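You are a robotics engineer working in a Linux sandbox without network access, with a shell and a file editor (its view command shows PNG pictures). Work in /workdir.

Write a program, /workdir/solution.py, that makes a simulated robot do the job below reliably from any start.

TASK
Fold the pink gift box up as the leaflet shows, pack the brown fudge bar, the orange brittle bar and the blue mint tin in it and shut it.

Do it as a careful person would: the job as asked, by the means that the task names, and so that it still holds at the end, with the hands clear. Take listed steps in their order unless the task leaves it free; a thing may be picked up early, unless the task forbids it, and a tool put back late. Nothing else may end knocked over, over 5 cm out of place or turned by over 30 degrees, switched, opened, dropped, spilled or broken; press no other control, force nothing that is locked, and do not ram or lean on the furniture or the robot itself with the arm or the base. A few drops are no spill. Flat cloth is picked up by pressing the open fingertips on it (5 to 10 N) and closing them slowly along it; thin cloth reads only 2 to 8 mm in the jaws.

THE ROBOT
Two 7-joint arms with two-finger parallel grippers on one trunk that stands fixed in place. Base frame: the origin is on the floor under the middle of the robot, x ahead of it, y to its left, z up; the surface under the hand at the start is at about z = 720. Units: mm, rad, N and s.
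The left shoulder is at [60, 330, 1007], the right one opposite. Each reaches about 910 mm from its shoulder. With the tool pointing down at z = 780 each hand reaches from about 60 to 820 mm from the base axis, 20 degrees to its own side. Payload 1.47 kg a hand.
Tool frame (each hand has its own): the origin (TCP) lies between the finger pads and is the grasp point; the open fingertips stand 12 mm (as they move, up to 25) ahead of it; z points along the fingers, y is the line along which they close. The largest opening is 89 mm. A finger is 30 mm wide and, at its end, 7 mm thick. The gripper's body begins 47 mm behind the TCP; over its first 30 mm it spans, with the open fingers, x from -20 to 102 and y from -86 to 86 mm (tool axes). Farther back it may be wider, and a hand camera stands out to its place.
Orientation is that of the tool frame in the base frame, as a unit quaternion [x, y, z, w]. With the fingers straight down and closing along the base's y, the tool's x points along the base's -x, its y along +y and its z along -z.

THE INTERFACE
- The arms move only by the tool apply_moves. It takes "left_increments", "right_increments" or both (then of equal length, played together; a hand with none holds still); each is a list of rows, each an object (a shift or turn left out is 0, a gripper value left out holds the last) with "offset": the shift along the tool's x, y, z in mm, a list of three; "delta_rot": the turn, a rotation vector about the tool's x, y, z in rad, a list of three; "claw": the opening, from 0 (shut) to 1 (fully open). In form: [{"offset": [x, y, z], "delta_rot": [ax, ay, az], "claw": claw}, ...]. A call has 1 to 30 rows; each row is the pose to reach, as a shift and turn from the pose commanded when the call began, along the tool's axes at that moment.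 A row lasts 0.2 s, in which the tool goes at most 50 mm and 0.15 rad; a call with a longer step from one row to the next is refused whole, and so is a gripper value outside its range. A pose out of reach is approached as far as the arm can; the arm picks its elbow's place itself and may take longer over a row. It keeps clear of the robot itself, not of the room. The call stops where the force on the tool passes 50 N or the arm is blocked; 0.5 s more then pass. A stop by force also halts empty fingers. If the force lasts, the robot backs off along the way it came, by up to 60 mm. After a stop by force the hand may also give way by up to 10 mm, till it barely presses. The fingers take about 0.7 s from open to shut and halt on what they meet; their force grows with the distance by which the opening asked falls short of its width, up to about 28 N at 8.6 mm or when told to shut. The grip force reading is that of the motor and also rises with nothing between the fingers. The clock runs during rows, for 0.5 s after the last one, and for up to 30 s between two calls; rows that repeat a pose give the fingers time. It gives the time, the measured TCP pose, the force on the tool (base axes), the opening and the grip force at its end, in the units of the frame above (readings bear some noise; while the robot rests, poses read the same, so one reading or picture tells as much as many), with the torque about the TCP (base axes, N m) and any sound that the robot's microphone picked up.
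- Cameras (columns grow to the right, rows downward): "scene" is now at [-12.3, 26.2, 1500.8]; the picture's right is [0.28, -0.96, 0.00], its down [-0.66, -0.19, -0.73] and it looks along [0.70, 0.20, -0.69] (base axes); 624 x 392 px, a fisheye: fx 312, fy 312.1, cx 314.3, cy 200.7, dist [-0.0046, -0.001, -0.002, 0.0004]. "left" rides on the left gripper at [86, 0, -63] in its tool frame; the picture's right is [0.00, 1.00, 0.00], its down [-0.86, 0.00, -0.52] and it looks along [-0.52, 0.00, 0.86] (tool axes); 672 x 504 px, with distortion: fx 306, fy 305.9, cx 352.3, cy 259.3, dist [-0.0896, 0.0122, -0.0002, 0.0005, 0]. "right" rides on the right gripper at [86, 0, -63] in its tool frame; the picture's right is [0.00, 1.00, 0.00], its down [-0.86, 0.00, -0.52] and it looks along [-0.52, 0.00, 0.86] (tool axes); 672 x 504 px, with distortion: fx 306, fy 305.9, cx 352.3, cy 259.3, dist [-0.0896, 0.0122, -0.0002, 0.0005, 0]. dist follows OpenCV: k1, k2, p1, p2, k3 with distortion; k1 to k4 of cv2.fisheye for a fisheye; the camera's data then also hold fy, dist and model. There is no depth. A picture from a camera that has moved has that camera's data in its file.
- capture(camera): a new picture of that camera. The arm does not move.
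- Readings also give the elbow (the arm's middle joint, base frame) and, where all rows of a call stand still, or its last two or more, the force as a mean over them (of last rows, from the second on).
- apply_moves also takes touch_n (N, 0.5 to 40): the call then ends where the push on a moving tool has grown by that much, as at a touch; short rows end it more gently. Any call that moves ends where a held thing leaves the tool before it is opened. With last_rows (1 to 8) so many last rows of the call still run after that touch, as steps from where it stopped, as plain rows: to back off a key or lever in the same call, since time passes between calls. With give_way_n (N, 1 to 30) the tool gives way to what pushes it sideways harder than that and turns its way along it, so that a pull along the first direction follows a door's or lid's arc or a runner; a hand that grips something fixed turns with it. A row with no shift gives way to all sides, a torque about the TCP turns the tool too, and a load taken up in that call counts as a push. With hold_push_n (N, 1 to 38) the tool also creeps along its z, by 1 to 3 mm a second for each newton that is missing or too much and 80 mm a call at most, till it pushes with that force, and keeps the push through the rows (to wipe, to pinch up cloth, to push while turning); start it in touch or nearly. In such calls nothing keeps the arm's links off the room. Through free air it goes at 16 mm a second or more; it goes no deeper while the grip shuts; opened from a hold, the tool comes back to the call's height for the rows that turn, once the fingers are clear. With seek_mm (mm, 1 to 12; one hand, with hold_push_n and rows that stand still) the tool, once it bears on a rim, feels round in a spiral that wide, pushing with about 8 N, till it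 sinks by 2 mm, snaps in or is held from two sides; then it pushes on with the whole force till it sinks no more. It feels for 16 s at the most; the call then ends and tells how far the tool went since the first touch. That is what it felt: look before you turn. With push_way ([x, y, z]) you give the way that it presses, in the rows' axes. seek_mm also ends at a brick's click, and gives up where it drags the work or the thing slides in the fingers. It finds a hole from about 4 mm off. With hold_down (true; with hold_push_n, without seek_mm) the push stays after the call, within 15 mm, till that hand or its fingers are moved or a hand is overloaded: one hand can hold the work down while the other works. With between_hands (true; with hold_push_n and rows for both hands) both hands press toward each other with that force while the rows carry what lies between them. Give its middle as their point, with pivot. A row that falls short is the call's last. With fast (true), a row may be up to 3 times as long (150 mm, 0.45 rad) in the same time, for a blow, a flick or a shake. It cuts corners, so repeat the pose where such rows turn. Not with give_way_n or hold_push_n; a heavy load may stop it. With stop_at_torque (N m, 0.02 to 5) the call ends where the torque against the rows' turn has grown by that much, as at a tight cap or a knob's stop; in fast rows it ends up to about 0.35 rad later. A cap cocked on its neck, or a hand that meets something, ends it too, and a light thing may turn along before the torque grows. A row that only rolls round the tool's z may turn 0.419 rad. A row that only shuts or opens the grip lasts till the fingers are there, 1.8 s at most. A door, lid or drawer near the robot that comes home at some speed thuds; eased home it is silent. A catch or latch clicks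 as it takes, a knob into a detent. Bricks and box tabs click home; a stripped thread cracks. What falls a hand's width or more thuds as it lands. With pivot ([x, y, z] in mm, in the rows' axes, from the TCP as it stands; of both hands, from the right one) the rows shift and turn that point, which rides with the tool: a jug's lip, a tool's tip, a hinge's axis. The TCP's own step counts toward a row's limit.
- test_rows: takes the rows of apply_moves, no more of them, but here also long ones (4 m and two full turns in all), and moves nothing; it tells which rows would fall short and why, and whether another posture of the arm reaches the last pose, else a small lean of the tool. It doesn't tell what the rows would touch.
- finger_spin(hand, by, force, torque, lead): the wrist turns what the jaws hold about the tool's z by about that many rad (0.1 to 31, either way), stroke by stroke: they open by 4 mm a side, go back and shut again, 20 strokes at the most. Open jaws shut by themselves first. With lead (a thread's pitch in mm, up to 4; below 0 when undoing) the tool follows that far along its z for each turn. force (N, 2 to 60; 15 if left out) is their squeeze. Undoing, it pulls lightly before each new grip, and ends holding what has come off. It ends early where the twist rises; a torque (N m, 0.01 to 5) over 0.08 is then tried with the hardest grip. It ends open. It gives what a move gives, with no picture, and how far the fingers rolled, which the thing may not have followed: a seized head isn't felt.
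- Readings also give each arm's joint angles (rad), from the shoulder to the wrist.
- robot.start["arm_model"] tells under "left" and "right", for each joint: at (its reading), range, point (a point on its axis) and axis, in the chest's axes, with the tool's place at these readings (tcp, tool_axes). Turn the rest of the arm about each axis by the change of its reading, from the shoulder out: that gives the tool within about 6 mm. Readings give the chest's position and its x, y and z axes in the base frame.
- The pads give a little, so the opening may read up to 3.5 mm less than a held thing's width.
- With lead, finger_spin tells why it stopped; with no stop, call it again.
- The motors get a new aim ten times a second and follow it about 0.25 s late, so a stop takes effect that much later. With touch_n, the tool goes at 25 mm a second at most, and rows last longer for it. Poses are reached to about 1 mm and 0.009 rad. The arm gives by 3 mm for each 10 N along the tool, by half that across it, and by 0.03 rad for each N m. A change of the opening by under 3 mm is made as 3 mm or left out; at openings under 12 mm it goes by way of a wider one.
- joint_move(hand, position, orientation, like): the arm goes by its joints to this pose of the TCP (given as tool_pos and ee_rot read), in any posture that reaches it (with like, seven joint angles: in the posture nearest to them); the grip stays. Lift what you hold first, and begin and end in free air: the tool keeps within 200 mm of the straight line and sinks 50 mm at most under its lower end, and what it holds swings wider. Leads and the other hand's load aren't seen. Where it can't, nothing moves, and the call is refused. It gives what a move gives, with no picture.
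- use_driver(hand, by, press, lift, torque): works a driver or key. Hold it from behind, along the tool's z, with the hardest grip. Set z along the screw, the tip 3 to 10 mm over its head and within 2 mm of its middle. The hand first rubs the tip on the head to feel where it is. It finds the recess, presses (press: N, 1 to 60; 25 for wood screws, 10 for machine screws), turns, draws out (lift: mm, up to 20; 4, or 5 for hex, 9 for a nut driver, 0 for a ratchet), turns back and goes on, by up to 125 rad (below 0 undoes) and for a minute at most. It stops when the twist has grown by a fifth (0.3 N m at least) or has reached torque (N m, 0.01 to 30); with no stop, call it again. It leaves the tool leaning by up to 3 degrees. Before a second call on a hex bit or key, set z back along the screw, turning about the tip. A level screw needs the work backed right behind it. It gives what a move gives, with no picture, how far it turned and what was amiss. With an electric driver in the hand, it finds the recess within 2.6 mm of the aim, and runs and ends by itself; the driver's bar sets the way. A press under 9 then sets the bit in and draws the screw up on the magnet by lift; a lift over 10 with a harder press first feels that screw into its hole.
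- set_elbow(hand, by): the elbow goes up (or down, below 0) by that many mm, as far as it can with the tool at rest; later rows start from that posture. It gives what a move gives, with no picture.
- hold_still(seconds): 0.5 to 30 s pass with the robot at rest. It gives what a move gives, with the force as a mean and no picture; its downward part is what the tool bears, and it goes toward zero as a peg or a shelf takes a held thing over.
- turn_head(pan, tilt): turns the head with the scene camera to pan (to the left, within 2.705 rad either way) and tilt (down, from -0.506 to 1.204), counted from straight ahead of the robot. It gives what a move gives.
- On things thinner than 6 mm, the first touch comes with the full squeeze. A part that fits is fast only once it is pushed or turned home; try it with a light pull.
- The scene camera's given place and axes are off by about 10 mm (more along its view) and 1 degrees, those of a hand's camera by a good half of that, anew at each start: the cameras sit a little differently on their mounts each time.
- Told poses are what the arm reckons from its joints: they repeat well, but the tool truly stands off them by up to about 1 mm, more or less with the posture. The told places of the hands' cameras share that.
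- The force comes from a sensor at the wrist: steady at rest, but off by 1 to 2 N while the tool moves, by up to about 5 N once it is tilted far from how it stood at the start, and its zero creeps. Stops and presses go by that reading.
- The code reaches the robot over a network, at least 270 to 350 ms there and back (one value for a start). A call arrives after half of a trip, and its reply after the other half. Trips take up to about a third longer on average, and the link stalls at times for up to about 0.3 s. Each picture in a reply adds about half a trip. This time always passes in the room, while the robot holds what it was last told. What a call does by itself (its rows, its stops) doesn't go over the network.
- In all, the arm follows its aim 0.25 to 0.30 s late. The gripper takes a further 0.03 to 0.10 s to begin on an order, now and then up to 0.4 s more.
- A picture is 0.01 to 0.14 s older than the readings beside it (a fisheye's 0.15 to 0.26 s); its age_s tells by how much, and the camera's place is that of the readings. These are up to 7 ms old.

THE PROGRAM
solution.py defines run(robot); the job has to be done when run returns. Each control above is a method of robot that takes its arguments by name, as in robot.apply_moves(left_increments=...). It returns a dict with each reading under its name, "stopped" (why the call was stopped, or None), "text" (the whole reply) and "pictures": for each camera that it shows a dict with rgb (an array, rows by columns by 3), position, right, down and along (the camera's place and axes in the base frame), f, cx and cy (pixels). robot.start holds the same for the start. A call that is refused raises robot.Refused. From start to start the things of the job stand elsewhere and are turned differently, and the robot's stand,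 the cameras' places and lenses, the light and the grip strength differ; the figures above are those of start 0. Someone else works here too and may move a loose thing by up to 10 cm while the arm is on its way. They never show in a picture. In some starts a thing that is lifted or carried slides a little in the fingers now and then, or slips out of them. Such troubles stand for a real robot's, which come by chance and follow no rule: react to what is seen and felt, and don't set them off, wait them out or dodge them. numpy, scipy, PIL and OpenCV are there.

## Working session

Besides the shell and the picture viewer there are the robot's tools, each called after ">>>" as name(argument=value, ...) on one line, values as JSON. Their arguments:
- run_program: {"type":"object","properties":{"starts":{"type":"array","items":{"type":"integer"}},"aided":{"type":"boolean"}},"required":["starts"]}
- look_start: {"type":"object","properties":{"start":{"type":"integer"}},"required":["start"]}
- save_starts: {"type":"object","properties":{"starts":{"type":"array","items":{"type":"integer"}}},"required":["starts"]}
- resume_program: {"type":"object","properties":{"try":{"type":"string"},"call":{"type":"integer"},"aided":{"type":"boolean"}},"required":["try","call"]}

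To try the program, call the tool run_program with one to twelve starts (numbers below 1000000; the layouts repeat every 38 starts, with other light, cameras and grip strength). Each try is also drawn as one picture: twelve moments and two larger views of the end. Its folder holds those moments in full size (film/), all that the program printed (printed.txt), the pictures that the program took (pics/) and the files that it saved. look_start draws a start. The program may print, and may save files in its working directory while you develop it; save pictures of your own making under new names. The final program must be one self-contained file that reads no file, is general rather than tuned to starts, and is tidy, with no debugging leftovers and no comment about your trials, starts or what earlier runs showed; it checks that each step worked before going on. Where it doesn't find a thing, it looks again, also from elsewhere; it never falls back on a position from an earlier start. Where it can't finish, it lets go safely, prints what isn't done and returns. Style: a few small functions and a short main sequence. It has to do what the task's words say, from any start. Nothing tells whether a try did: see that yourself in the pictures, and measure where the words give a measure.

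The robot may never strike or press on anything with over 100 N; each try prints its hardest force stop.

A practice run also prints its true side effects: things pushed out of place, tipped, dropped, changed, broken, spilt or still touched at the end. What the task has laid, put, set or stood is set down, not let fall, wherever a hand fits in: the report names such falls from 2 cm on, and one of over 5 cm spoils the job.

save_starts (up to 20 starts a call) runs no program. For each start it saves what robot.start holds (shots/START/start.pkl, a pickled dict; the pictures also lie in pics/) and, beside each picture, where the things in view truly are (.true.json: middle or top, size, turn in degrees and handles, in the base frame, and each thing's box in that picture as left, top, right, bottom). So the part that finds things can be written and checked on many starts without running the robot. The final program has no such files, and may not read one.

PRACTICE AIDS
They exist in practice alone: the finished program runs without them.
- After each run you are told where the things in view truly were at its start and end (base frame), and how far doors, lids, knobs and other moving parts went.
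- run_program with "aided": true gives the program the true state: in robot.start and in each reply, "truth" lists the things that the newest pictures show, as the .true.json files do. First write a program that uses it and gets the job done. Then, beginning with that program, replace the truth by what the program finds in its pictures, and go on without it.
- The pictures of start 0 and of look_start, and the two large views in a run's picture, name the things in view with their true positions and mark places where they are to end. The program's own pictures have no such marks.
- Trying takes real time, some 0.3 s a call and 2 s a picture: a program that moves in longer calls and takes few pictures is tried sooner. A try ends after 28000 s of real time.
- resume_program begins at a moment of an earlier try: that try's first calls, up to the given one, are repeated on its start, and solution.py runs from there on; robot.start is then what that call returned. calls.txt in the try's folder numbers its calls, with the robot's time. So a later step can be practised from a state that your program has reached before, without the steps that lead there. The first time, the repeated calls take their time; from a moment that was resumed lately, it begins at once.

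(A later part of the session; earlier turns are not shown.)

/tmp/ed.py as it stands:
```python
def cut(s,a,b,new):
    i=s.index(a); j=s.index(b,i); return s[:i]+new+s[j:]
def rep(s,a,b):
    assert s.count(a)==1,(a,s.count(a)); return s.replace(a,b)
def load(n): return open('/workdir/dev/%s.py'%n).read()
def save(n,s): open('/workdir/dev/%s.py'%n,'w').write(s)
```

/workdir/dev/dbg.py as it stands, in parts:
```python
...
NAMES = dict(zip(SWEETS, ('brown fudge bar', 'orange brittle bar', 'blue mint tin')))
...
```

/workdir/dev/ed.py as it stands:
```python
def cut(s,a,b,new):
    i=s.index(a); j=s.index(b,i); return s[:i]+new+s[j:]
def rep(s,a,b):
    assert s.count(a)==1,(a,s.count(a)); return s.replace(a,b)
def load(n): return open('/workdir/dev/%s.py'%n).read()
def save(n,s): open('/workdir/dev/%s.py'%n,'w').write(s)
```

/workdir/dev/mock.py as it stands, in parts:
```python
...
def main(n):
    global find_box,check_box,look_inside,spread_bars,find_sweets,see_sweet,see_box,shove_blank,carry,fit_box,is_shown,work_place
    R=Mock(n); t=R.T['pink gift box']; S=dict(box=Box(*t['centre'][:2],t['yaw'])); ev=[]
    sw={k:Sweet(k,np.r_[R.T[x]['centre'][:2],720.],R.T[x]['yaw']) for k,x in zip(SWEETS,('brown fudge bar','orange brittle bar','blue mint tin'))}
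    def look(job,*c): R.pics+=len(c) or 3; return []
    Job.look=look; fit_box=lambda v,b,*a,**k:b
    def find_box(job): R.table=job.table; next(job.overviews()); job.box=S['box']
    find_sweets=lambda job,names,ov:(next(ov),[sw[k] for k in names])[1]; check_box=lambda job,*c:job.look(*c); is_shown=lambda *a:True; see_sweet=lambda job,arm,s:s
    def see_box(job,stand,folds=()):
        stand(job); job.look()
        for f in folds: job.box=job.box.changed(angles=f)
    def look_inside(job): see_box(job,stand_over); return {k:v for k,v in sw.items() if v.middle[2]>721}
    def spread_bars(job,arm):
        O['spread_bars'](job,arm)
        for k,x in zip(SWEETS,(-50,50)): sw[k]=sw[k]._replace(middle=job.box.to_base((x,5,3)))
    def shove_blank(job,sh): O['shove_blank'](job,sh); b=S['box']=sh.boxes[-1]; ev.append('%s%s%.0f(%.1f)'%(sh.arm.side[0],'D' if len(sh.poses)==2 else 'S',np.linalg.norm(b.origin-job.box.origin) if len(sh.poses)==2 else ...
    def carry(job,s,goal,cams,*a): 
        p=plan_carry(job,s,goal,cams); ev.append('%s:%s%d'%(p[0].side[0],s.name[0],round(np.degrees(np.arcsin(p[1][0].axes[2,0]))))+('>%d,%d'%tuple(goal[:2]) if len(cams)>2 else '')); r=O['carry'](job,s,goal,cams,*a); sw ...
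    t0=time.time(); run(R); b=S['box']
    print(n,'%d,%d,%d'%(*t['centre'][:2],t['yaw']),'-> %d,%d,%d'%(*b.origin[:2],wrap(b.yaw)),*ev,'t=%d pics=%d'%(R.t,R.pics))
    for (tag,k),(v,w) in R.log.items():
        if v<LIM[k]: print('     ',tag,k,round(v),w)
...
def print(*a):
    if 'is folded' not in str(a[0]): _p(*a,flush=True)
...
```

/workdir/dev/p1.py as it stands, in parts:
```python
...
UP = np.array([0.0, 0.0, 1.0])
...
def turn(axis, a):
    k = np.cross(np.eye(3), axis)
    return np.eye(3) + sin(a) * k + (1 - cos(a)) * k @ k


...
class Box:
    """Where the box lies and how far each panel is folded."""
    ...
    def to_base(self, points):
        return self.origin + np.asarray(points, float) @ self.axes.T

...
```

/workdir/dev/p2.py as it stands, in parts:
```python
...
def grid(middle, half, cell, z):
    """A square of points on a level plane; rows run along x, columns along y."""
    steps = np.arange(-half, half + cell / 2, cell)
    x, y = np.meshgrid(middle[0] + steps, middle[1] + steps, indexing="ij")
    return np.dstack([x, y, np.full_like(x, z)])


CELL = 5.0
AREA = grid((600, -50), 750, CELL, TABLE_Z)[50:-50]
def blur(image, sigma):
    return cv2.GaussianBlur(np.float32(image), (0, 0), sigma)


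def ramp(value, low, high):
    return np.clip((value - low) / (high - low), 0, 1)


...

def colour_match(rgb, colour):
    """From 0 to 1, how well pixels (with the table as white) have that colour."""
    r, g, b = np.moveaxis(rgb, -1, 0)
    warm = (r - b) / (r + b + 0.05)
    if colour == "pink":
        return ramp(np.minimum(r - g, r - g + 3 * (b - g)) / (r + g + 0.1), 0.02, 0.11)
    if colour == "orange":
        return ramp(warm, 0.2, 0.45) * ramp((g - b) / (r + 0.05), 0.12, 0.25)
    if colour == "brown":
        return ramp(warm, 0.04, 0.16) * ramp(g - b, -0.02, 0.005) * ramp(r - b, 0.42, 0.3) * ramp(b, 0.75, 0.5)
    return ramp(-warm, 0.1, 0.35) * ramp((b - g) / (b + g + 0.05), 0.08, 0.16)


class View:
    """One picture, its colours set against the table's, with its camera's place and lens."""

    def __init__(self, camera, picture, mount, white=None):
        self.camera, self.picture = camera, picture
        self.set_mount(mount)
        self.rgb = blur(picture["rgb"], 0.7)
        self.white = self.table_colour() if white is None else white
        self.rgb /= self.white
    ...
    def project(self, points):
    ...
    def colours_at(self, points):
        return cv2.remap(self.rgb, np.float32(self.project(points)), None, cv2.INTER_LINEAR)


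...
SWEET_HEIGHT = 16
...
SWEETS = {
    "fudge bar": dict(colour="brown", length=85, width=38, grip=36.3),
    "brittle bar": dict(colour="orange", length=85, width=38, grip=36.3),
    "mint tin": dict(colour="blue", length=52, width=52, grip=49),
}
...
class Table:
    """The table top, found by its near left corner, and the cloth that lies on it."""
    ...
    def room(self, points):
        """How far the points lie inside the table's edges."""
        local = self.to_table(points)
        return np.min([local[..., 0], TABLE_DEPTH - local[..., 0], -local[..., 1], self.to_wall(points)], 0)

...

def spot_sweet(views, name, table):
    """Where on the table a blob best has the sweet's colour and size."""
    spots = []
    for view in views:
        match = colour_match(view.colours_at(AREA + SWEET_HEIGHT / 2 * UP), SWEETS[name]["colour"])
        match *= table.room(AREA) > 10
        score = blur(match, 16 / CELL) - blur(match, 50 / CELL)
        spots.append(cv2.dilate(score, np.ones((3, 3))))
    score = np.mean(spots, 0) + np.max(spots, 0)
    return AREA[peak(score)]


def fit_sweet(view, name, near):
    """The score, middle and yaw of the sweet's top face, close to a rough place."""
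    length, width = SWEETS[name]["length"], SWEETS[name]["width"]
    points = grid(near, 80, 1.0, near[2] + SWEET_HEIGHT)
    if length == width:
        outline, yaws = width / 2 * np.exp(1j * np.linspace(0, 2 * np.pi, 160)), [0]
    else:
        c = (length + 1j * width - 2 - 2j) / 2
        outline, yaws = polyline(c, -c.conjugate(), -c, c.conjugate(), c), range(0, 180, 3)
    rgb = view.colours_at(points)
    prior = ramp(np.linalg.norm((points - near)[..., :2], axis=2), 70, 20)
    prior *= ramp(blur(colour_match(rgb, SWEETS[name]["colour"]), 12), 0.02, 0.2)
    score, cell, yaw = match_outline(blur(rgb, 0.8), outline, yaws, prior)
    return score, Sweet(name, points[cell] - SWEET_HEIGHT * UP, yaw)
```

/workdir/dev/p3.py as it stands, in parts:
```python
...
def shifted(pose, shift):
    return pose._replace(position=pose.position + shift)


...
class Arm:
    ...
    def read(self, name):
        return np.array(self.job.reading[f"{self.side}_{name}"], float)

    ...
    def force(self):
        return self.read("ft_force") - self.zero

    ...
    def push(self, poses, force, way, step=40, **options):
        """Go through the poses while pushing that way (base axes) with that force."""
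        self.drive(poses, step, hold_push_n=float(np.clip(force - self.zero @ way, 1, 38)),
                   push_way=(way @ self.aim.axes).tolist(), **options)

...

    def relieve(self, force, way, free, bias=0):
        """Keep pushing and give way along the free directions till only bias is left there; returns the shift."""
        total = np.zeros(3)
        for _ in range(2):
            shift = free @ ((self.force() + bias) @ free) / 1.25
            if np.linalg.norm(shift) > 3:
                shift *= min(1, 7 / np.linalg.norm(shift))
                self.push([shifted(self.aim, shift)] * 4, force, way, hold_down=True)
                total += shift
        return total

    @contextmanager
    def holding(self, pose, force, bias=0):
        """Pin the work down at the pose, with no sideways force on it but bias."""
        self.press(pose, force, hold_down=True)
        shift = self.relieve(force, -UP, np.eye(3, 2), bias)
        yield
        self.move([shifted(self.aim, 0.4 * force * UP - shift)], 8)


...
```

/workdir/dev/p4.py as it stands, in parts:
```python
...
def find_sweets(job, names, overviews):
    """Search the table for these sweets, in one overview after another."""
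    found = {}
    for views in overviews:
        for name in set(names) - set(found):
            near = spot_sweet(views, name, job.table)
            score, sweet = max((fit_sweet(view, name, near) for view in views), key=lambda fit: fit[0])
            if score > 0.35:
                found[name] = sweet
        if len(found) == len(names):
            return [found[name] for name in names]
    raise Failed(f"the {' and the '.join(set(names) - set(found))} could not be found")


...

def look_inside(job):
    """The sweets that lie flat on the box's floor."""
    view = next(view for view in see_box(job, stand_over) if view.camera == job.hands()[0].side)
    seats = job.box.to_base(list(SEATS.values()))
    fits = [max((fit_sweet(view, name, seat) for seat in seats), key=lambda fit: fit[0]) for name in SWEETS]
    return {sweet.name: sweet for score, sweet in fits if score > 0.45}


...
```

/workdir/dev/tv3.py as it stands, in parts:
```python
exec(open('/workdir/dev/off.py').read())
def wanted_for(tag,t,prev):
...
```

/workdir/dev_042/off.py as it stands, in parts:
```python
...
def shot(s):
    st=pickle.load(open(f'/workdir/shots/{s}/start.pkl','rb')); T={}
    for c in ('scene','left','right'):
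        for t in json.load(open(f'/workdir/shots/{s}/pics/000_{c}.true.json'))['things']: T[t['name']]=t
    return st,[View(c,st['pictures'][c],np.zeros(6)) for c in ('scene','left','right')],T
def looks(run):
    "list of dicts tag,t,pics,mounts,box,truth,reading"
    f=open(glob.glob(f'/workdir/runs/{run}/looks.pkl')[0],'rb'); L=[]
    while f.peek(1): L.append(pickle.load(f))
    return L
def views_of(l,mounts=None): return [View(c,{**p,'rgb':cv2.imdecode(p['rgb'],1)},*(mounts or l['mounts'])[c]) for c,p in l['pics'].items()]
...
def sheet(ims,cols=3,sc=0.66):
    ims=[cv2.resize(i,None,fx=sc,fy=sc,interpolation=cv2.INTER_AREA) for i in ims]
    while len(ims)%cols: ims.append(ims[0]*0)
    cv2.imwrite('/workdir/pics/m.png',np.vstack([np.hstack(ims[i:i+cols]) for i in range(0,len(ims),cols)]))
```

```bash
cd /workdir && cat dev/off.py; python3 - <<'E'
exec(open('dev/off.py').read())
L=[l for l in looks('045_start25') if 'look_inside' in l['tag']]
ims=[]
for l in L[4:5]+L[-1:]:
    v=[v for v in views_of(l) if v.camera=='left'][0]
    b=Box(*l['box'])
    rgb=v.colours_at(grid(b.origin,90,0.5,739))
    ims.append(np.hstack([np.clip(rgb*200,0,255)]+[np.repeat(colour_match(rgb,c)[...,None]*255,3,2) for c in ('brown','orange')]))
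    print(v.white,[v.colours_at(b.to_base([[[x,5,19]]]))[0,0].round(2).tolist() for x in (-50,47)])
cv2.imwrite('pics/m.png',np.uint8(np.vstack(ims))[...,::-1])
E
```

```text
import pickle,json,time,sys,glob
exec(''.join(open('/workdir/dev/p%d.py'%i).read() for i in (1,2,3,4)))
np.set_printoptions(precision=1,suppress=True,linewidth=200)
_d=open('/workdir/dev/dbg.py').read(); TRUE={}
exec(_d[_d.index('NAMES ='):_d.index('def where')]+_d[_d.index('def true_box'):_d.index('import builtins')])
def shot(s):
    st=pickle.load(open(f'/workdir/shots/{s}/start.pkl','rb')); T={}
    for c in ('scene','left','right'):
        for t in json.load(open(f'/workdir/shots/{s}/pics/000_{c}.true.json'))['things']: T[t['name']]=t
    return st,[View(c,st['pictures'][c],np.zeros(6)) for c in ('scene','left','right')],T
def looks(run):
    "list of dicts tag,t,pics,mounts,box,truth,reading"
    f=open(glob.glob(f'/workdir/runs/{run}/looks.pkl')[0],'rb'); L=[]
    while f.peek(1): L.append(pickle.load(f))
    return L
def views_of(l,mounts=None): return [View(c,{**p,'rgb':cv2.imdecode(p['rgb'],1)},*(mounts or l['mounts'])[c]) for c,p in l['pics'].items()]
def truth_of(l): TRUE.clear(); TRUE.update(l['truth']); return true_box()
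def draw(v,box=None,pink=False,label=''):
    im=np.uint8(np.dstack([v.pink]*3)*255) if pink else v.picture['rgb'][...,::-1].copy()
    if box:
        for p in pink_borders(v,box,PANELS)[2]: cv2.circle(im,tuple(np.int32(p*8)),6,(0,255,0),-1,cv2.LINE_AA,3)
    cv2.putText(im,label,(4,16),0,0.5,(0,255,255),1); return cv2.copyMakeBorder(im,0,504-im.shape[0],0,672-im.shape[1],0)
def sheet(ims,cols=3,sc=0.66):
    ims=[cv2.resize(i,None,fx=sc,fy=sc,interpolation=cv2.INTER_AREA) for i in ims]
    while len(ims)%cols: ims.append(ims[0]*0)
    cv2.imwrite('/workdir/pics/m.png',np.vstack([np.hstack(ims[i:i+cols]) for i in range(0,len(ims),cols)]))
[188.9 173.3 158.1] [[0.6499999761581421, 0.5600000023841858, 0.49000000953674316], [0.5299999713897705, 0.4000000059604645, 0.3199999928474426]]
[188.9 173.3 158.1] [[0.6800000071525574, 0.5799999833106995, 0.5], [0.550000011920929, 0.41999998688697815, 0.33000001311302185]]
```

View /workdir/pics/m.png

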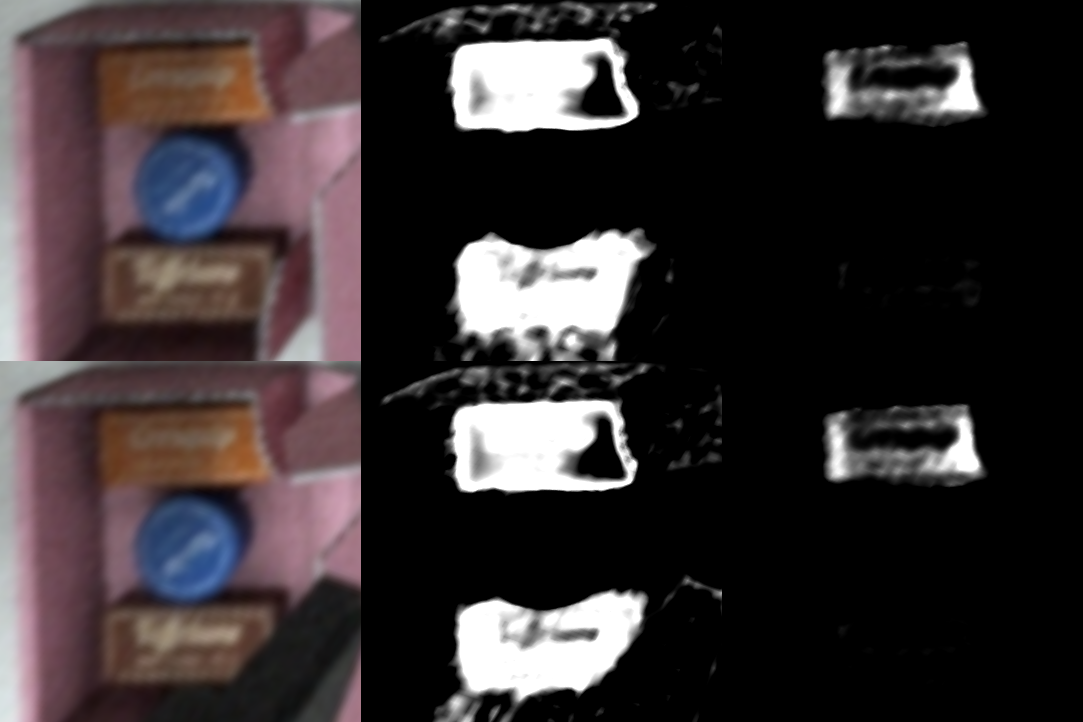

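>>> save_starts(starts=[38,39,40,41,42,43,44,45,46,47,48,49,50,51,52,53,54,55,56,57])

```text
shots/38: start.pkl, pics/000_scene.true.json, pics/000_right.true.json, pics/000_left.true.json
shots/39: start.pkl, pics/000_scene.true.json, pics/000_right.true.json, pics/000_left.true.json
shots/40: start.pkl, pics/000_scene.true.json, pics/000_right.true.json, pics/000_left.true.json
shots/41: start.pkl, pics/000_scene.true.json, pics/000_right.true.json, pics/000_left.true.json
shots/42: start.pkl, pics/000_scene.true.json, pics/000_right.true.json, pics/000_left.true.json
shots/43: start.pkl, pics/000_scene.true.json, pics/000_right.true.json, pics/000_left.true.json
shots/44: start.pkl, pics/000_scene.true.json, pics/000_right.true.json, pics/000_left.true.json
shots/45: start.pkl, pics/000_scene.true.json, pics/000_right.true.json, pics/000_left.true.json
shots/46: start.pkl, pics/000_scene.true.json, pics/000_right.true.json, pics/000_left.true.json
shots/47: start.pkl, pics/000_scene.true.json, pics/000_right.true.json, pics/000_left.true.json
shots/48: start.pkl, pics/000_scene.true.json, pics/000_right.true.json, pics/000_left.true.json
shots/49: start.pkl, pics/000_scene.true.json, pics/000_right.true.json, pics/000_left.true.json
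shots/50: start.pkl, pics/000_scene.true.json, pics/000_right.true.json, pics/000_left.true.json
shots/51: start.pkl, pics/000_scene.true.json, pics/000_right.true.json, pics/000_left.true.json
shots/52: start.pkl, pics/000_scene.true.json, pics/000_right.true.json, pics/000_left.true.json
shots/53: start.pkl, pics/000_scene.true.json, pics/000_right.true.json, pics/000_left.true.json
shots/54: start.pkl, pics/000_scene.true.json, pics/000_right.true.json, pics/000_left.true.json
shots/55: start.pkl, pics/000_scene.true.json, pics/000_right.true.json, pics/000_left.true.json
shots/56: start.pkl, pics/000_scene.true.json, pics/000_right.true.json, pics/000_left.true.json
shots/57: start.pkl, pics/000_scene.true.json, pics/000_right.true.json, pics/000_left.true.json
```

>>> save_starts(starts=[58,59,60,61,62,63,64,65,66,67,68,69,70,71,72,73,74,75])

```text
shots/58: start.pkl, pics/000_scene.true.json, pics/000_right.true.json, pics/000_left.true.json
shots/59: start.pkl, pics/000_scene.true.json, pics/000_right.true.json, pics/000_left.true.json
shots/60: start.pkl, pics/000_scene.true.json, pics/000_right.true.json, pics/000_left.true.json
shots/61: start.pkl, pics/000_scene.true.json, pics/000_right.true.json, pics/000_left.true.json
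shots/62: start.pkl, pics/000_scene.true.json, pics/000_right.true.json, pics/000_left.true.json
shots/63: start.pkl, pics/000_scene.true.json, pics/000_right.true.json, pics/000_left.true.json
shots/64: start.pkl, pics/000_scene.true.json, pics/000_right.true.json, pics/000_left.true.json
shots/65: start.pkl, pics/000_scene.true.json, pics/000_right.true.json, pics/000_left.true.json
shots/66: start.pkl, pics/000_scene.true.json, pics/000_right.true.json, pics/000_left.true.json
shots/67: start.pkl, pics/000_scene.true.json, pics/000_right.true.json, pics/000_left.true.json
shots/68: start.pkl, pics/000_scene.true.json, pics/000_right.true.json, pics/000_left.true.json
shots/69: start.pkl, pics/000_scene.true.json, pics/000_right.true.json, pics/000_left.true.json
shots/70: start.pkl, pics/000_scene.true.json, pics/000_right.true.json, pics/000_left.true.json
shots/71: start.pkl, pics/000_scene.true.json, pics/000_right.true.json, pics/000_left.true.json
shots/72: start.pkl, pics/000_scene.true.json, pics/000_right.true.json, pics/000_left.true.json
shots/73: start.pkl, pics/000_scene.true.json, pics/000_right.true.json, pics/000_left.true.json
shots/74: start.pkl, pics/000_scene.true.json, pics/000_right.true.json, pics/000_left.true.json
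shots/75: start.pkl, pics/000_scene.true.json, pics/000_right.true.json, pics/000_left.true.json
```

```bash
cd /workdir && awk '$1>=1108 && $1<=1131' runs/045_start25/trace.txt | cut -c1-120; ls runs | tail -12
```

```text
1109   carry/pick_up/glide l [46.3 19.9 74.2] F[-0.1 -0.2  0.1] w62.1/0   q[ 0.6  0.4  0.   1.9 -0.   0.8 -0.9] z[-0.8  
1110   carry/pick_up/glide l [47.1 19.7 54.1] F[-0.   0.1  0. ] w62.1/0   q[ 0.6  0.5  0.   1.9 -0.   0.7 -0.9] z[-0.7  
1113   carry/pick_up/lower l [46.  19.4 40.3] F[0.3 0.  0.6] w62.4/0 touch  q[ 0.6  0.5  0.   1.9 -0.   0.7 -0.9] z[-0.7
1114   carry/pick_up/glide l [46.4 20.5 50.9] F[0.1 0.1 0. ] w45.1/0   q[ 0.6  0.5  0.   1.9 -0.   0.7 -0.9] z[-0.7  0.2
1117   carry/pick_up/lower l [46.7 20.  32.8] F[ 0.1 -0.2  0.3] w45.1/0 touch  q[ 0.6  0.5  0.   1.9 -0.   0.7 -0.9] z[-
1118   park/hover/rise l [ 46.8  21.2 170.6] F[ 0.2  0.  -0.8] w45.1/0   q[ 0.6  0.3  0.1  1.8 -0.   1.  -0.9] z[-0.8  0
1124   stand_over/park/hover l [131.2 258.9 316.3] F[-0.2 -0.4  0.6] w45.1/0   q[-0.2 -0.5  0.3  2.2  0.1  1.4  2.8] z[-
1127   see_box/stand_over/hover r [  0.4   4.5 182.7] F[0.1 0.  0.3] w89.0/0   q[0.6 0.5 0.  1.6 0.  1.1 2.1] z[ 0.4 -0.
1129   see_box/stand_over/grip r [  0.4   4.5 182.7] F[-0.1 -0.3 -0.2] w89.0/0   q[0.6 0.5 0.  1.6 0.  1.1 2.1] z[ 0.3 -
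039_start1
041_start9
042_start0
042_start11
042_start2
042_start21
042_start25
042_start30
043_start2
044_start2
045_start2
045_start25
```

```bash
cd /workdir && cat > dev/tc.py <<'E'
exec(open('dev/off.py').read())
R={'f':[],'b':[]}
def add(v,T,tag):
    for k,n in (('f','brown fudge bar'),('b','orange brittle bar')):
        if n not in T: continue
        t=T[n]; c=np.array(t['centre'],float)+8*UP
        pts=c+np.array([[[x,y,0] for x in range(-30,31,4)] for y in range(-10,11,3)])@turn(UP,t['yaw']).T
        px=v.project(pts)
        if px.min()<5 or px[...,0].max()>v.rgb.shape[1]-5 or px[...,1].max()>v.rgb.shape[0]-5: continue
        sc,s=fit_sweet(v,n.split(' ',1)[1],c-16*UP)
        if sc<0.45 or np.linalg.norm(s.middle-c+16*UP)>25: continue
        pts+=s.middle+16*UP-c
        rgb=v.colours_at(pts); r,g,b=np.median(rgb.reshape(-1,3),0)
        R[k].append((tag+v.camera[0],r,g,b,colour_match(rgb,'brown').mean(),colour_match(rgb,'orange').mean()))
for s in range(76):
    st,V,T=shot(s)
    for v in V: add(v,T,str(s))
for run in ['042_start0','042_start11','042_start2','042_start21','042_start25','042_start30','045_start25']:
    for l in looks(run):
        if any(k in l['tag'] for k in ('inside','see_sweet')):
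            m={c:(x if isinstance(x,tuple) else (x,None)) for c,x in l['mounts'].items()}
            if m['left'][1] is None: continue
            for v in views_of(l,m): add(v,l['truth'],'%s@%d'%(run[4:],l['t']))
pickle.dump(R,open('/tmp/col.pkl','wb'))
im=np.full((500,1000,3),255,np.uint8)
for k,col in (('f',(0,0,0)),('b',(0,120,255))):
    for tag,r,g,b,mb,mo in R[k]:
        cv2.circle(im,(int(500*(r-b)/(r+b+.05)),int(480-900*(g-b)/(r+.05))),4,col,1 if tag[-1]=='s' else -1)
        cv2.circle(im,(int(520+460*mb),int(480-460*mo)),4,col,1 if tag[-1]=='s' else -1)
cv2.imwrite('pics/m.png',im); print([len(v) for v in R.values()])
E
python3 dev/tc.py
```

```text
[157, 177]
```

View /workdir/pics/m.png

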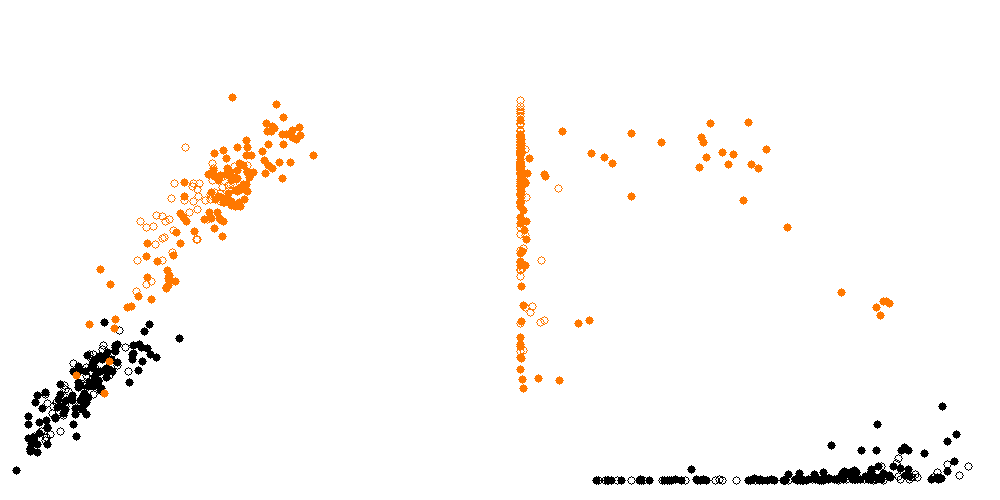

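```bash
cd /workdir && python3 - <<'E'
exec(open('dev/ed.py').read())
s=load('p2')
s=cut(s,'def colour_match','class View','''def colour_match(rgb, colour):
    """Up to 1, how well pixels (with the table as white) have that colour; orange in the shade is no brown."""
    r, g, b = np.moveaxis(rgb, -1, 0)
    if colour == "pink":
        return ramp(np.minimum(r - g, r - g + 3 * (b - g)) / (r + g + 0.1), 0.02, 0.11)
    warm = (r - b) / (r + b + 0.05)
    if colour == "blue":
        return ramp(-warm, 0.1, 0.35) * ramp((b - g) / (b + g + 0.05), 0.08, 0.16)
    orange = ramp(warm, 0.2, 0.45) * ramp((g - b) / (r + 0.05), 0.12, 0.25)
    brown = ramp(warm, 0.04, 0.16) * ramp(g - b, -0.02, 0.005) * ramp(r - b, 0.42, 0.3) * ramp(b, 0.75, 0.5)
    return orange - 0.15 * brown if colour == "orange" else brown - 2.3 * orange


''')
s=cut(s,'def spot_sweet','def fit_sweet','''def spot_sweet(views, name, table):
    """Places on the table where a blob has the sweet's colour and size, the best first."""
    spots = []
    for view in views:
        match = colour_match(view.colours_at(AREA + SWEET_HEIGHT / 2 * UP), SWEETS[name]["colour"])
        match = np.maximum(blur(match, 12 / CELL), 0) * (table.room(AREA) > 0)
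        spots.append(cv2.dilate(blur(match, 10 / CELL) - blur(match, 50 / CELL), np.ones((3, 3))))
    score = np.mean(spots, 0) + np.max(spots, 0)
    peaks = score == cv2.dilate(score, np.ones((15, 15)))
    places = []
    for place in AREA[peaks][np.argsort(-score[peaks])[:40]]:
        if all(np.linalg.norm(place - other) > 30 for other in places):
            places.append(place)
    return places[:4]


''')
save('p2',s)
s=load('p4')
s=rep(s,'''            near = spot_sweet(views, name, job.table)
            score, sweet = max((fit_sweet(view, name, near) for view in views), key=lambda fit: fit[0])
            if score > 0.35:
                found[name] = sweet
''','''            for near in spot_sweet(views, name, job.table):
                score, sweet = max((fit_sweet(view, name, near) for view in views), key=lambda fit: fit[0])
                if score > 0.4:
                    found[name] = sweet
                    break
''')
save('p4',s)
s=load('p3')
s=cut(s,'    def relieve','    @contextmanager','''    def relieve(self, force, way, free, bias=0):
        """Keep pushing and give way a little along the free directions, to leave only bias there; returns the shift."""
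        shift = np.zeros(3)
        for most in (7, 9.5):
            wanted = shift + free @ ((self.force() + bias) @ free) / 1.25
            wanted *= most / max(most, np.linalg.norm(wanted))
            if np.linalg.norm(wanted - shift) > 2:
                self.push([shifted(self.aim, wanted - shift)] * 4, force, way, hold_down=True)
                shift = wanted
        return shift

''')
save('p3',s)
E
cat > dev/tv4.py <<'E'
exec(open('dev/off.py').read())
def test(tag,V,T,table,names=SWEETS):
    for n in names:
        if NAMES[n] not in T: continue
        t=T[NAMES[n]]; c=np.array(t['centre'])-8*UP
        if c[2]>721.5 and 'inside' in tag: continue
        out=[]
        for near in spot_sweet(V,n,table):
            sc,s=max((fit_sweet(v,n,near) for v in V),key=lambda f:f[0]); out.append((round(sc,2),int(np.linalg.norm(s.middle-c))))
        good=[o[0] for o in out if o[1]<45]; bad=[o[0] for o in out if o[1]>=45]
        if out[0][1]>=45 or out[0][0]<0.5 or max(bad+[0])>0.35: print(tag,n[0],*['%.2f@%d'%o for o in out],flush=True)
for a in sys.argv[1:]:
    if a.isdigit():
        st,V,T=shot(a); test(a,V,T,Table(V[0]))
    else:
        L=looks(a); table=Table(shot(a.split('start')[1])[1][0])
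        for l in L:
            if 'overviews' in l['tag']: test('%s@%d%s'%(a,l['t'],'inside'*(l['t']>700)),views_of(l),l['truth'],table)
E
(python3 dev/tv4.py $(seq 38 62) > /tmp/a.txt & python3 dev/tv4.py $(seq 63 75) 045_start2 045_start25 > /tmp/b.txt; wait); cat /tmp/a.txt /tmp/b.txt
```

```text
38 f 0.59@10 0.41@526 0.34@612 0.26@492
39 f 0.62@13 0.33@486 0.40@342 0.42@545
40 f 0.50@642 0.19@712 0.00@982 0.05@1108
40 b -0.00@743 -0.00@711 -0.00@679 -0.00@648
40 m -0.00@884 -0.00@863 -0.00@843 -0.00@824
42 f 0.81@7 0.57@189 0.49@579 0.30@300
44 f 0.58@28 0.40@608 0.32@742 0.36@474
45 f 0.26@509 0.13@256 0.05@933 0.01@773
45 b 0.17@42 0.01@973 0.03@1009 0.00@994
46 f 0.01@598 0.01@628 0.00@616 0.04@794
46 b 0.00@834 -0.00@802 -0.00@771 -0.00@740
46 m -0.00@589 -0.00@483 -0.00@546 -0.00@449
47 f 0.80@3 0.37@577 0.36@616 0.46@238
48 f 0.83@13 0.36@418 0.41@344 0.25@186
50 f 0.74@2 0.46@491 0.37@517 0.33@425
51 f 0.62@8 0.37@564 0.05@532 0.07@543
52 f 0.63@12 0.37@433 0.52@209 0.23@402
54 f 0.34@630 0.26@529 0.21@553 0.07@51
55 f 0.29@563 0.04@786 0.01@770 0.00@604
55 b 0.14@771 0.22@32 -0.00@1002 -0.00@1027
56 f 0.55@609 0.33@692 0.33@42 0.15@398
57 f 0.80@10 0.33@350 0.46@169 0.32@527
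61 b 0.46@32 0.32@604 0.12@989 0.09@1018
62 f 0.85@8 0.49@435 0.33@414 0.53@376
65 f 0.83@10 0.52@650 0.35@618 0.35@522
65 b 0.49@14 0.36@47 0.23@560 0.00@315
66 f 0.83@6 0.59@414 0.32@712 0.15@552
67 f 0.61@33 0.37@487 0.32@417 0.29@425
68 f 0.85@8 0.42@513 0.27@702 0.22@489
71 f 0.83@8 0.42@597 0.35@499 0.29@716
71 b 0.45@3 0.18@744 0.05@1291 0.15@1346
73 b 0.49@26 0.28@748 0.00@1124 0.01@1133
75 f 0.53@9 0.38@472 0.34@497 0.47@734
045_start2@10 f 0.82@5 0.35@444 0.40@324 0.29@645
045_start2@46 f 0.82@5 0.38@314 0.32@502 0.08@639
045_start2@80 f 0.81@7 0.27@583 0.39@314 0.25@480
045_start2@105 f 0.82@4 0.34@670 0.35@596 0.41@314
045_start2@140 f 0.77@5 0.33@636 0.35@555 0.39@175
045_start2@177 f 0.78@5 0.33@634 0.35@555 0.39@440
045_start2@198 f 0.77@5 0.36@555 0.34@620 0.39@447
045_start2@225 f 0.75@5 0.34@556 0.32@622 0.41@173
045_start2@251 f 0.74@4 0.43@420 0.35@564 0.33@623
045_start2@274 f 0.78@4 0.43@424 0.31@548 0.33@624
045_start25@15 f 0.79@10 0.54@168 0.24@494 0.17@545
045_start25@135 f 0.86@0 0.23@586 0.55@225 0.30@647
045_start25@160 f 0.86@0 0.24@586 0.29@645 0.54@225
045_start25@897inside f 0.87@2 0.33@239 0.24@586 0.54@226
```

```bash
cd /workdir && cat > /tmp/x.py <<'E'
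exec(open('dev/off.py').read())
ims=[]
def test(tag,V,T,table,n='fudge bar'):
    c=np.array(T[NAMES[n]]['centre'])-8*UP
    for near in spot_sweet(V,n,table):
        sc,s,v=max(((*fit_sweet(v,n,near),v) for v in V),key=lambda f:f[0])
        if sc>0.42 and (np.linalg.norm(s.middle-c)>45 or sc<0.63):
            im=np.uint8(np.clip(v.colours_at(grid(s.middle,80,1.,736))*200,0,255))[...,::-1].copy()
            cv2.polylines(im,[np.int32(cv2.boxPoints(((80,80),(38,85),-s.yaw)))],True,(0,255,0)); cv2.putText(im,'%s%s %.2f'%(tag,v.camera[0],sc),(2,12),0,0.45,(0,255,255)); ims.append(im)
for a in (40,42,44,50,52,56,62,65,66,75):
    st,V,T=shot(a); test(a,V,T,Table(V[0]))
for a,t in (('045_start25',15),('045_start2',251)):
    l=[l for l in looks(a) if int(l['t'])==t][0]; test('r',views_of(l),l['truth'],Table(shot(a.split('start')[1])[1][0]))
sheet(ims,7,1)
E
python3 /tmp/x.py
```

```text
(no output)
```

View /workdir/pics/m.png

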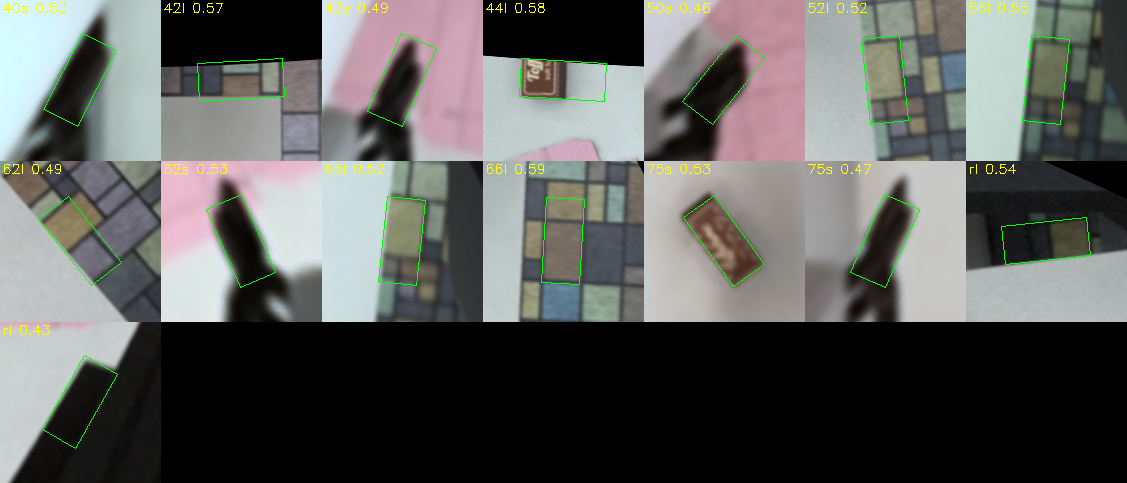

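```bash
cd /workdir && python3 - <<'E'
import pickle,numpy as np
R=pickle.load(open('/tmp/col.pkl','rb')); a=np.array([x[1:] for x in R['f']]); r,g,b=a[:,:3].T
for n,v in (('r',r),('r-g',r-g),('red',(r-g)/(r+g)),('r-b',r-b),('b',b)): print(n,np.percentile(v,[0,2,10,50,90,100]).round(2))
exec(open('dev/ed.py').read())
s=load('p2')
s=rep(s,"brown = ramp(warm, 0.04, 0.16) * ramp(g - b","brown = ramp(r - g, 0.03, 0.08) * ramp(g - b")
s=rep(s,"np.maximum(blur(match, 12 / CELL), 0) * (table.room(AREA) > 0)","np.maximum(blur(match * (table.room(AREA) > 10), 12 / CELL), 0)")
save('p2',s)
s=load('p4')
s=rep(s,"if score > 0.4:\n                    found","if score > 0.45 and job.table.room(sweet.middle) > 0:\n                    found")
save('p4',s)
s=load('tv4'); s=rep(s,"out.append((round(sc,2),","out.append((round(sc*(table.room(s.middle)>0),2),"); save('tv4',s)
E
(python3 dev/tv4.py $(seq 30 62) > /tmp/a.txt & python3 dev/tv4.py $(seq 63 75) 045_start2 045_start25 > /tmp/b.txt; wait); cat /tmp/a.txt /tmp/b.txt
```

```text
r [0.2  0.34 0.45 0.63 0.74 0.84]
r-g [0.03 0.03 0.06 0.11 0.15 0.25]
red [0.02 0.02 0.04 0.11 0.15 0.24]
r-b [0.05 0.07 0.09 0.18 0.24 0.36]
b [0.09 0.17 0.28 0.43 0.6  0.79]
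30 b 0.33@3 0.00@926 0.00@939 0.00@920
33 f 0.87@5 0.53@488 0.28@159 0.27@322
40 f -0.00@950 -0.00@918 -0.00@885 -0.00@853
40 b 0.00@501 0.00@546 0.00@1104 0.00@1166
40 m -0.00@884 -0.00@863 -0.00@843 -0.00@824
42 f 0.81@7 0.57@189 0.13@569 0.02@410
45 f 0.00@361 0.00@229 0.00@207 0.00@399
45 b 0.00@869 -0.00@838 -0.00@808 0.00@778
46 f 0.00@1092 -0.00@1066 -0.00@1041 -0.00@1016
46 b 0.00@834 -0.00@802 -0.00@771 -0.00@740
46 m -0.00@589 -0.00@483 -0.00@546 -0.00@449
48 f 0.83@13 0.38@380 0.11@265 0.30@340
54 f 0.03@51 0.00@343 0.00@354 0.00@374
55 f 0.00@774 0.00@239 -0.00@775 -0.00@795
55 b 0.00@732 -0.00@700 -0.00@669 -0.00@638
56 f 0.33@42 -0.00@323 -0.00@372 0.00@199
57 f 0.84@11 0.43@147 0.34@250 0.35@173
61 b 0.46@32 0.32@604 0.00@1023 0.00@1044
62 f 0.85@8 0.27@339 0.54@436 0.04@262
65 b 0.49@14 0.36@47 0.32@548 0.03@517
68 f 0.82@3 0.73@8 0.38@361 0.03@95
71 b 0.44@3 0.24@730 -0.00@584 0.00@1004
73 b 0.49@26 0.33@720 0.00@1107 0.00@1134
```

```bash
cd /workdir && python3 - <<'E'
exec(open('dev/off.py').read())
for s in range(38):
    o=[]
    for k in (s,s+38):
        st,V,T=shot(k); t=Table(V[0]); o.append((t,T['pink gift box']['centre'],st['head pan, tilt']))
    a,b=o[0][0],o[1][0]
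    d=np.linalg.norm(a.corner-b.corner)
    if d>30 or abs(a.yaw-b.yaw)>2.5 or min(a.score,b.score)<0.5: print(s,a.corner[:2],b.corner[:2],a.yaw,b.yaw,'%.2f %.2f'%(a.score,b.score),np.subtract(o[0][1],o[1][1]),o[1][2])
for a in ('045_start2','045_start25','042_start11','042_start30','042_start21'):
    t=Table(shot(a.split('start')[1])[1][0]); print(a,t.corner[:2],t.yaw,'%.2f'%t.score,len(t.cloth.data))
    L=[l for l in looks(a) if 'scene' in l['pics']]
    for l in L[:1]:
        m={c:(x if isinstance(x,tuple) else (x,None)) for c,x in L[-1]['mounts'].items()}
        t=Table(views_of(l,m)[0]); print('    ',t.corner[:2],t.yaw,'%.2f'%t.score,len(t.cloth.data))
E
```

```text
2 [230.3 320.2] [ 526.7 -452.5] -1.0 -10.0 0.65 0.40 [0. 0. 0.] [-0.567, 0.738]
7 [299.7 313.9] [ 313.1 -359.3] 3.0 51.0 0.58 0.15 [ 0. -1.  0.] [-0.602, 0.833]
8 [299.7 323.9] [ 936.3 -382.2] 3.0 -35.0 0.67 0.20 [0. 0. 0.] [-0.145, 0.831]
15 [287.3 250. ] [302.3 275. ] -5.0 -5.0 0.45 0.80 [0. 0. 0.] [-0.265, 1.012]
16 [290. 265.] [305. 250.] 0.0 0.0 0.72 0.27 [0. 0. 0.] [-0.84, 1.025]
17 [254.7 258.9] [ 341.  -128.6] 3.0 36.0 0.39 0.13 [0. 0. 0.] [-0.527, 0.927]
19 [220.3 342. ] [205.7 306.2] 6.0 7.0 0.59 0.79 [0. 0. 0.] [-0.211, 0.904]
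22 [405.2 329.8] [377.8 316.7] -13.0 -11.0 0.41 0.45 [0. 0. 0.] [-0.284, 0.592]
26 [249.7 209.3] [280. 225.] 2.0 0.0 0.73 0.72 [0. 0. 0.] [-0.19, 0.817]
29 [321.7 295.2] [318.8 249.3] -4.0 -7.0 0.68 0.70 [0. 0. 0.] [-0.503, 1.068]
32 [275.3 260.2] [318.8 264.3] -1.0 -7.0 0.47 0.45 [0. 0. 0.] [-0.264, 0.623]
33 [323.8 109.3] [302.3  95. ] -7.0 -5.0 0.45 0.56 [0. 0. 0.] [-0.73, 0.944]
34 [269.7 333.9] [299.7 339.3] 3.0 2.0 0.64 0.67 [0. 0. 0.] [-0.202, 0.764]
35 [214.7 319.3] [209.8 283.3] 2.0 4.0 0.69 0.51 [0. 0. 0.] [0.51, 0.74]
045_start2 [230.3 320.2] -1.0 0.65 355
     [230. 310.] 0.0 0.80 471
045_start25 [200.7 251.2] 7.0 0.77 139
     [200.7 251.2] 7.0 0.77 535
042_start11 [265.7 381.2] 7.0 0.65 352
     [255.3 357. ] 6.0 0.72 439
042_start30 [289.7 308.9] 3.0 0.57 515
     [274.8 313.3] 4.0 0.63 473
042_start21 [185. 275.] 0.0 0.74 571
     [205. 285.] 0.0 0.74 486
```

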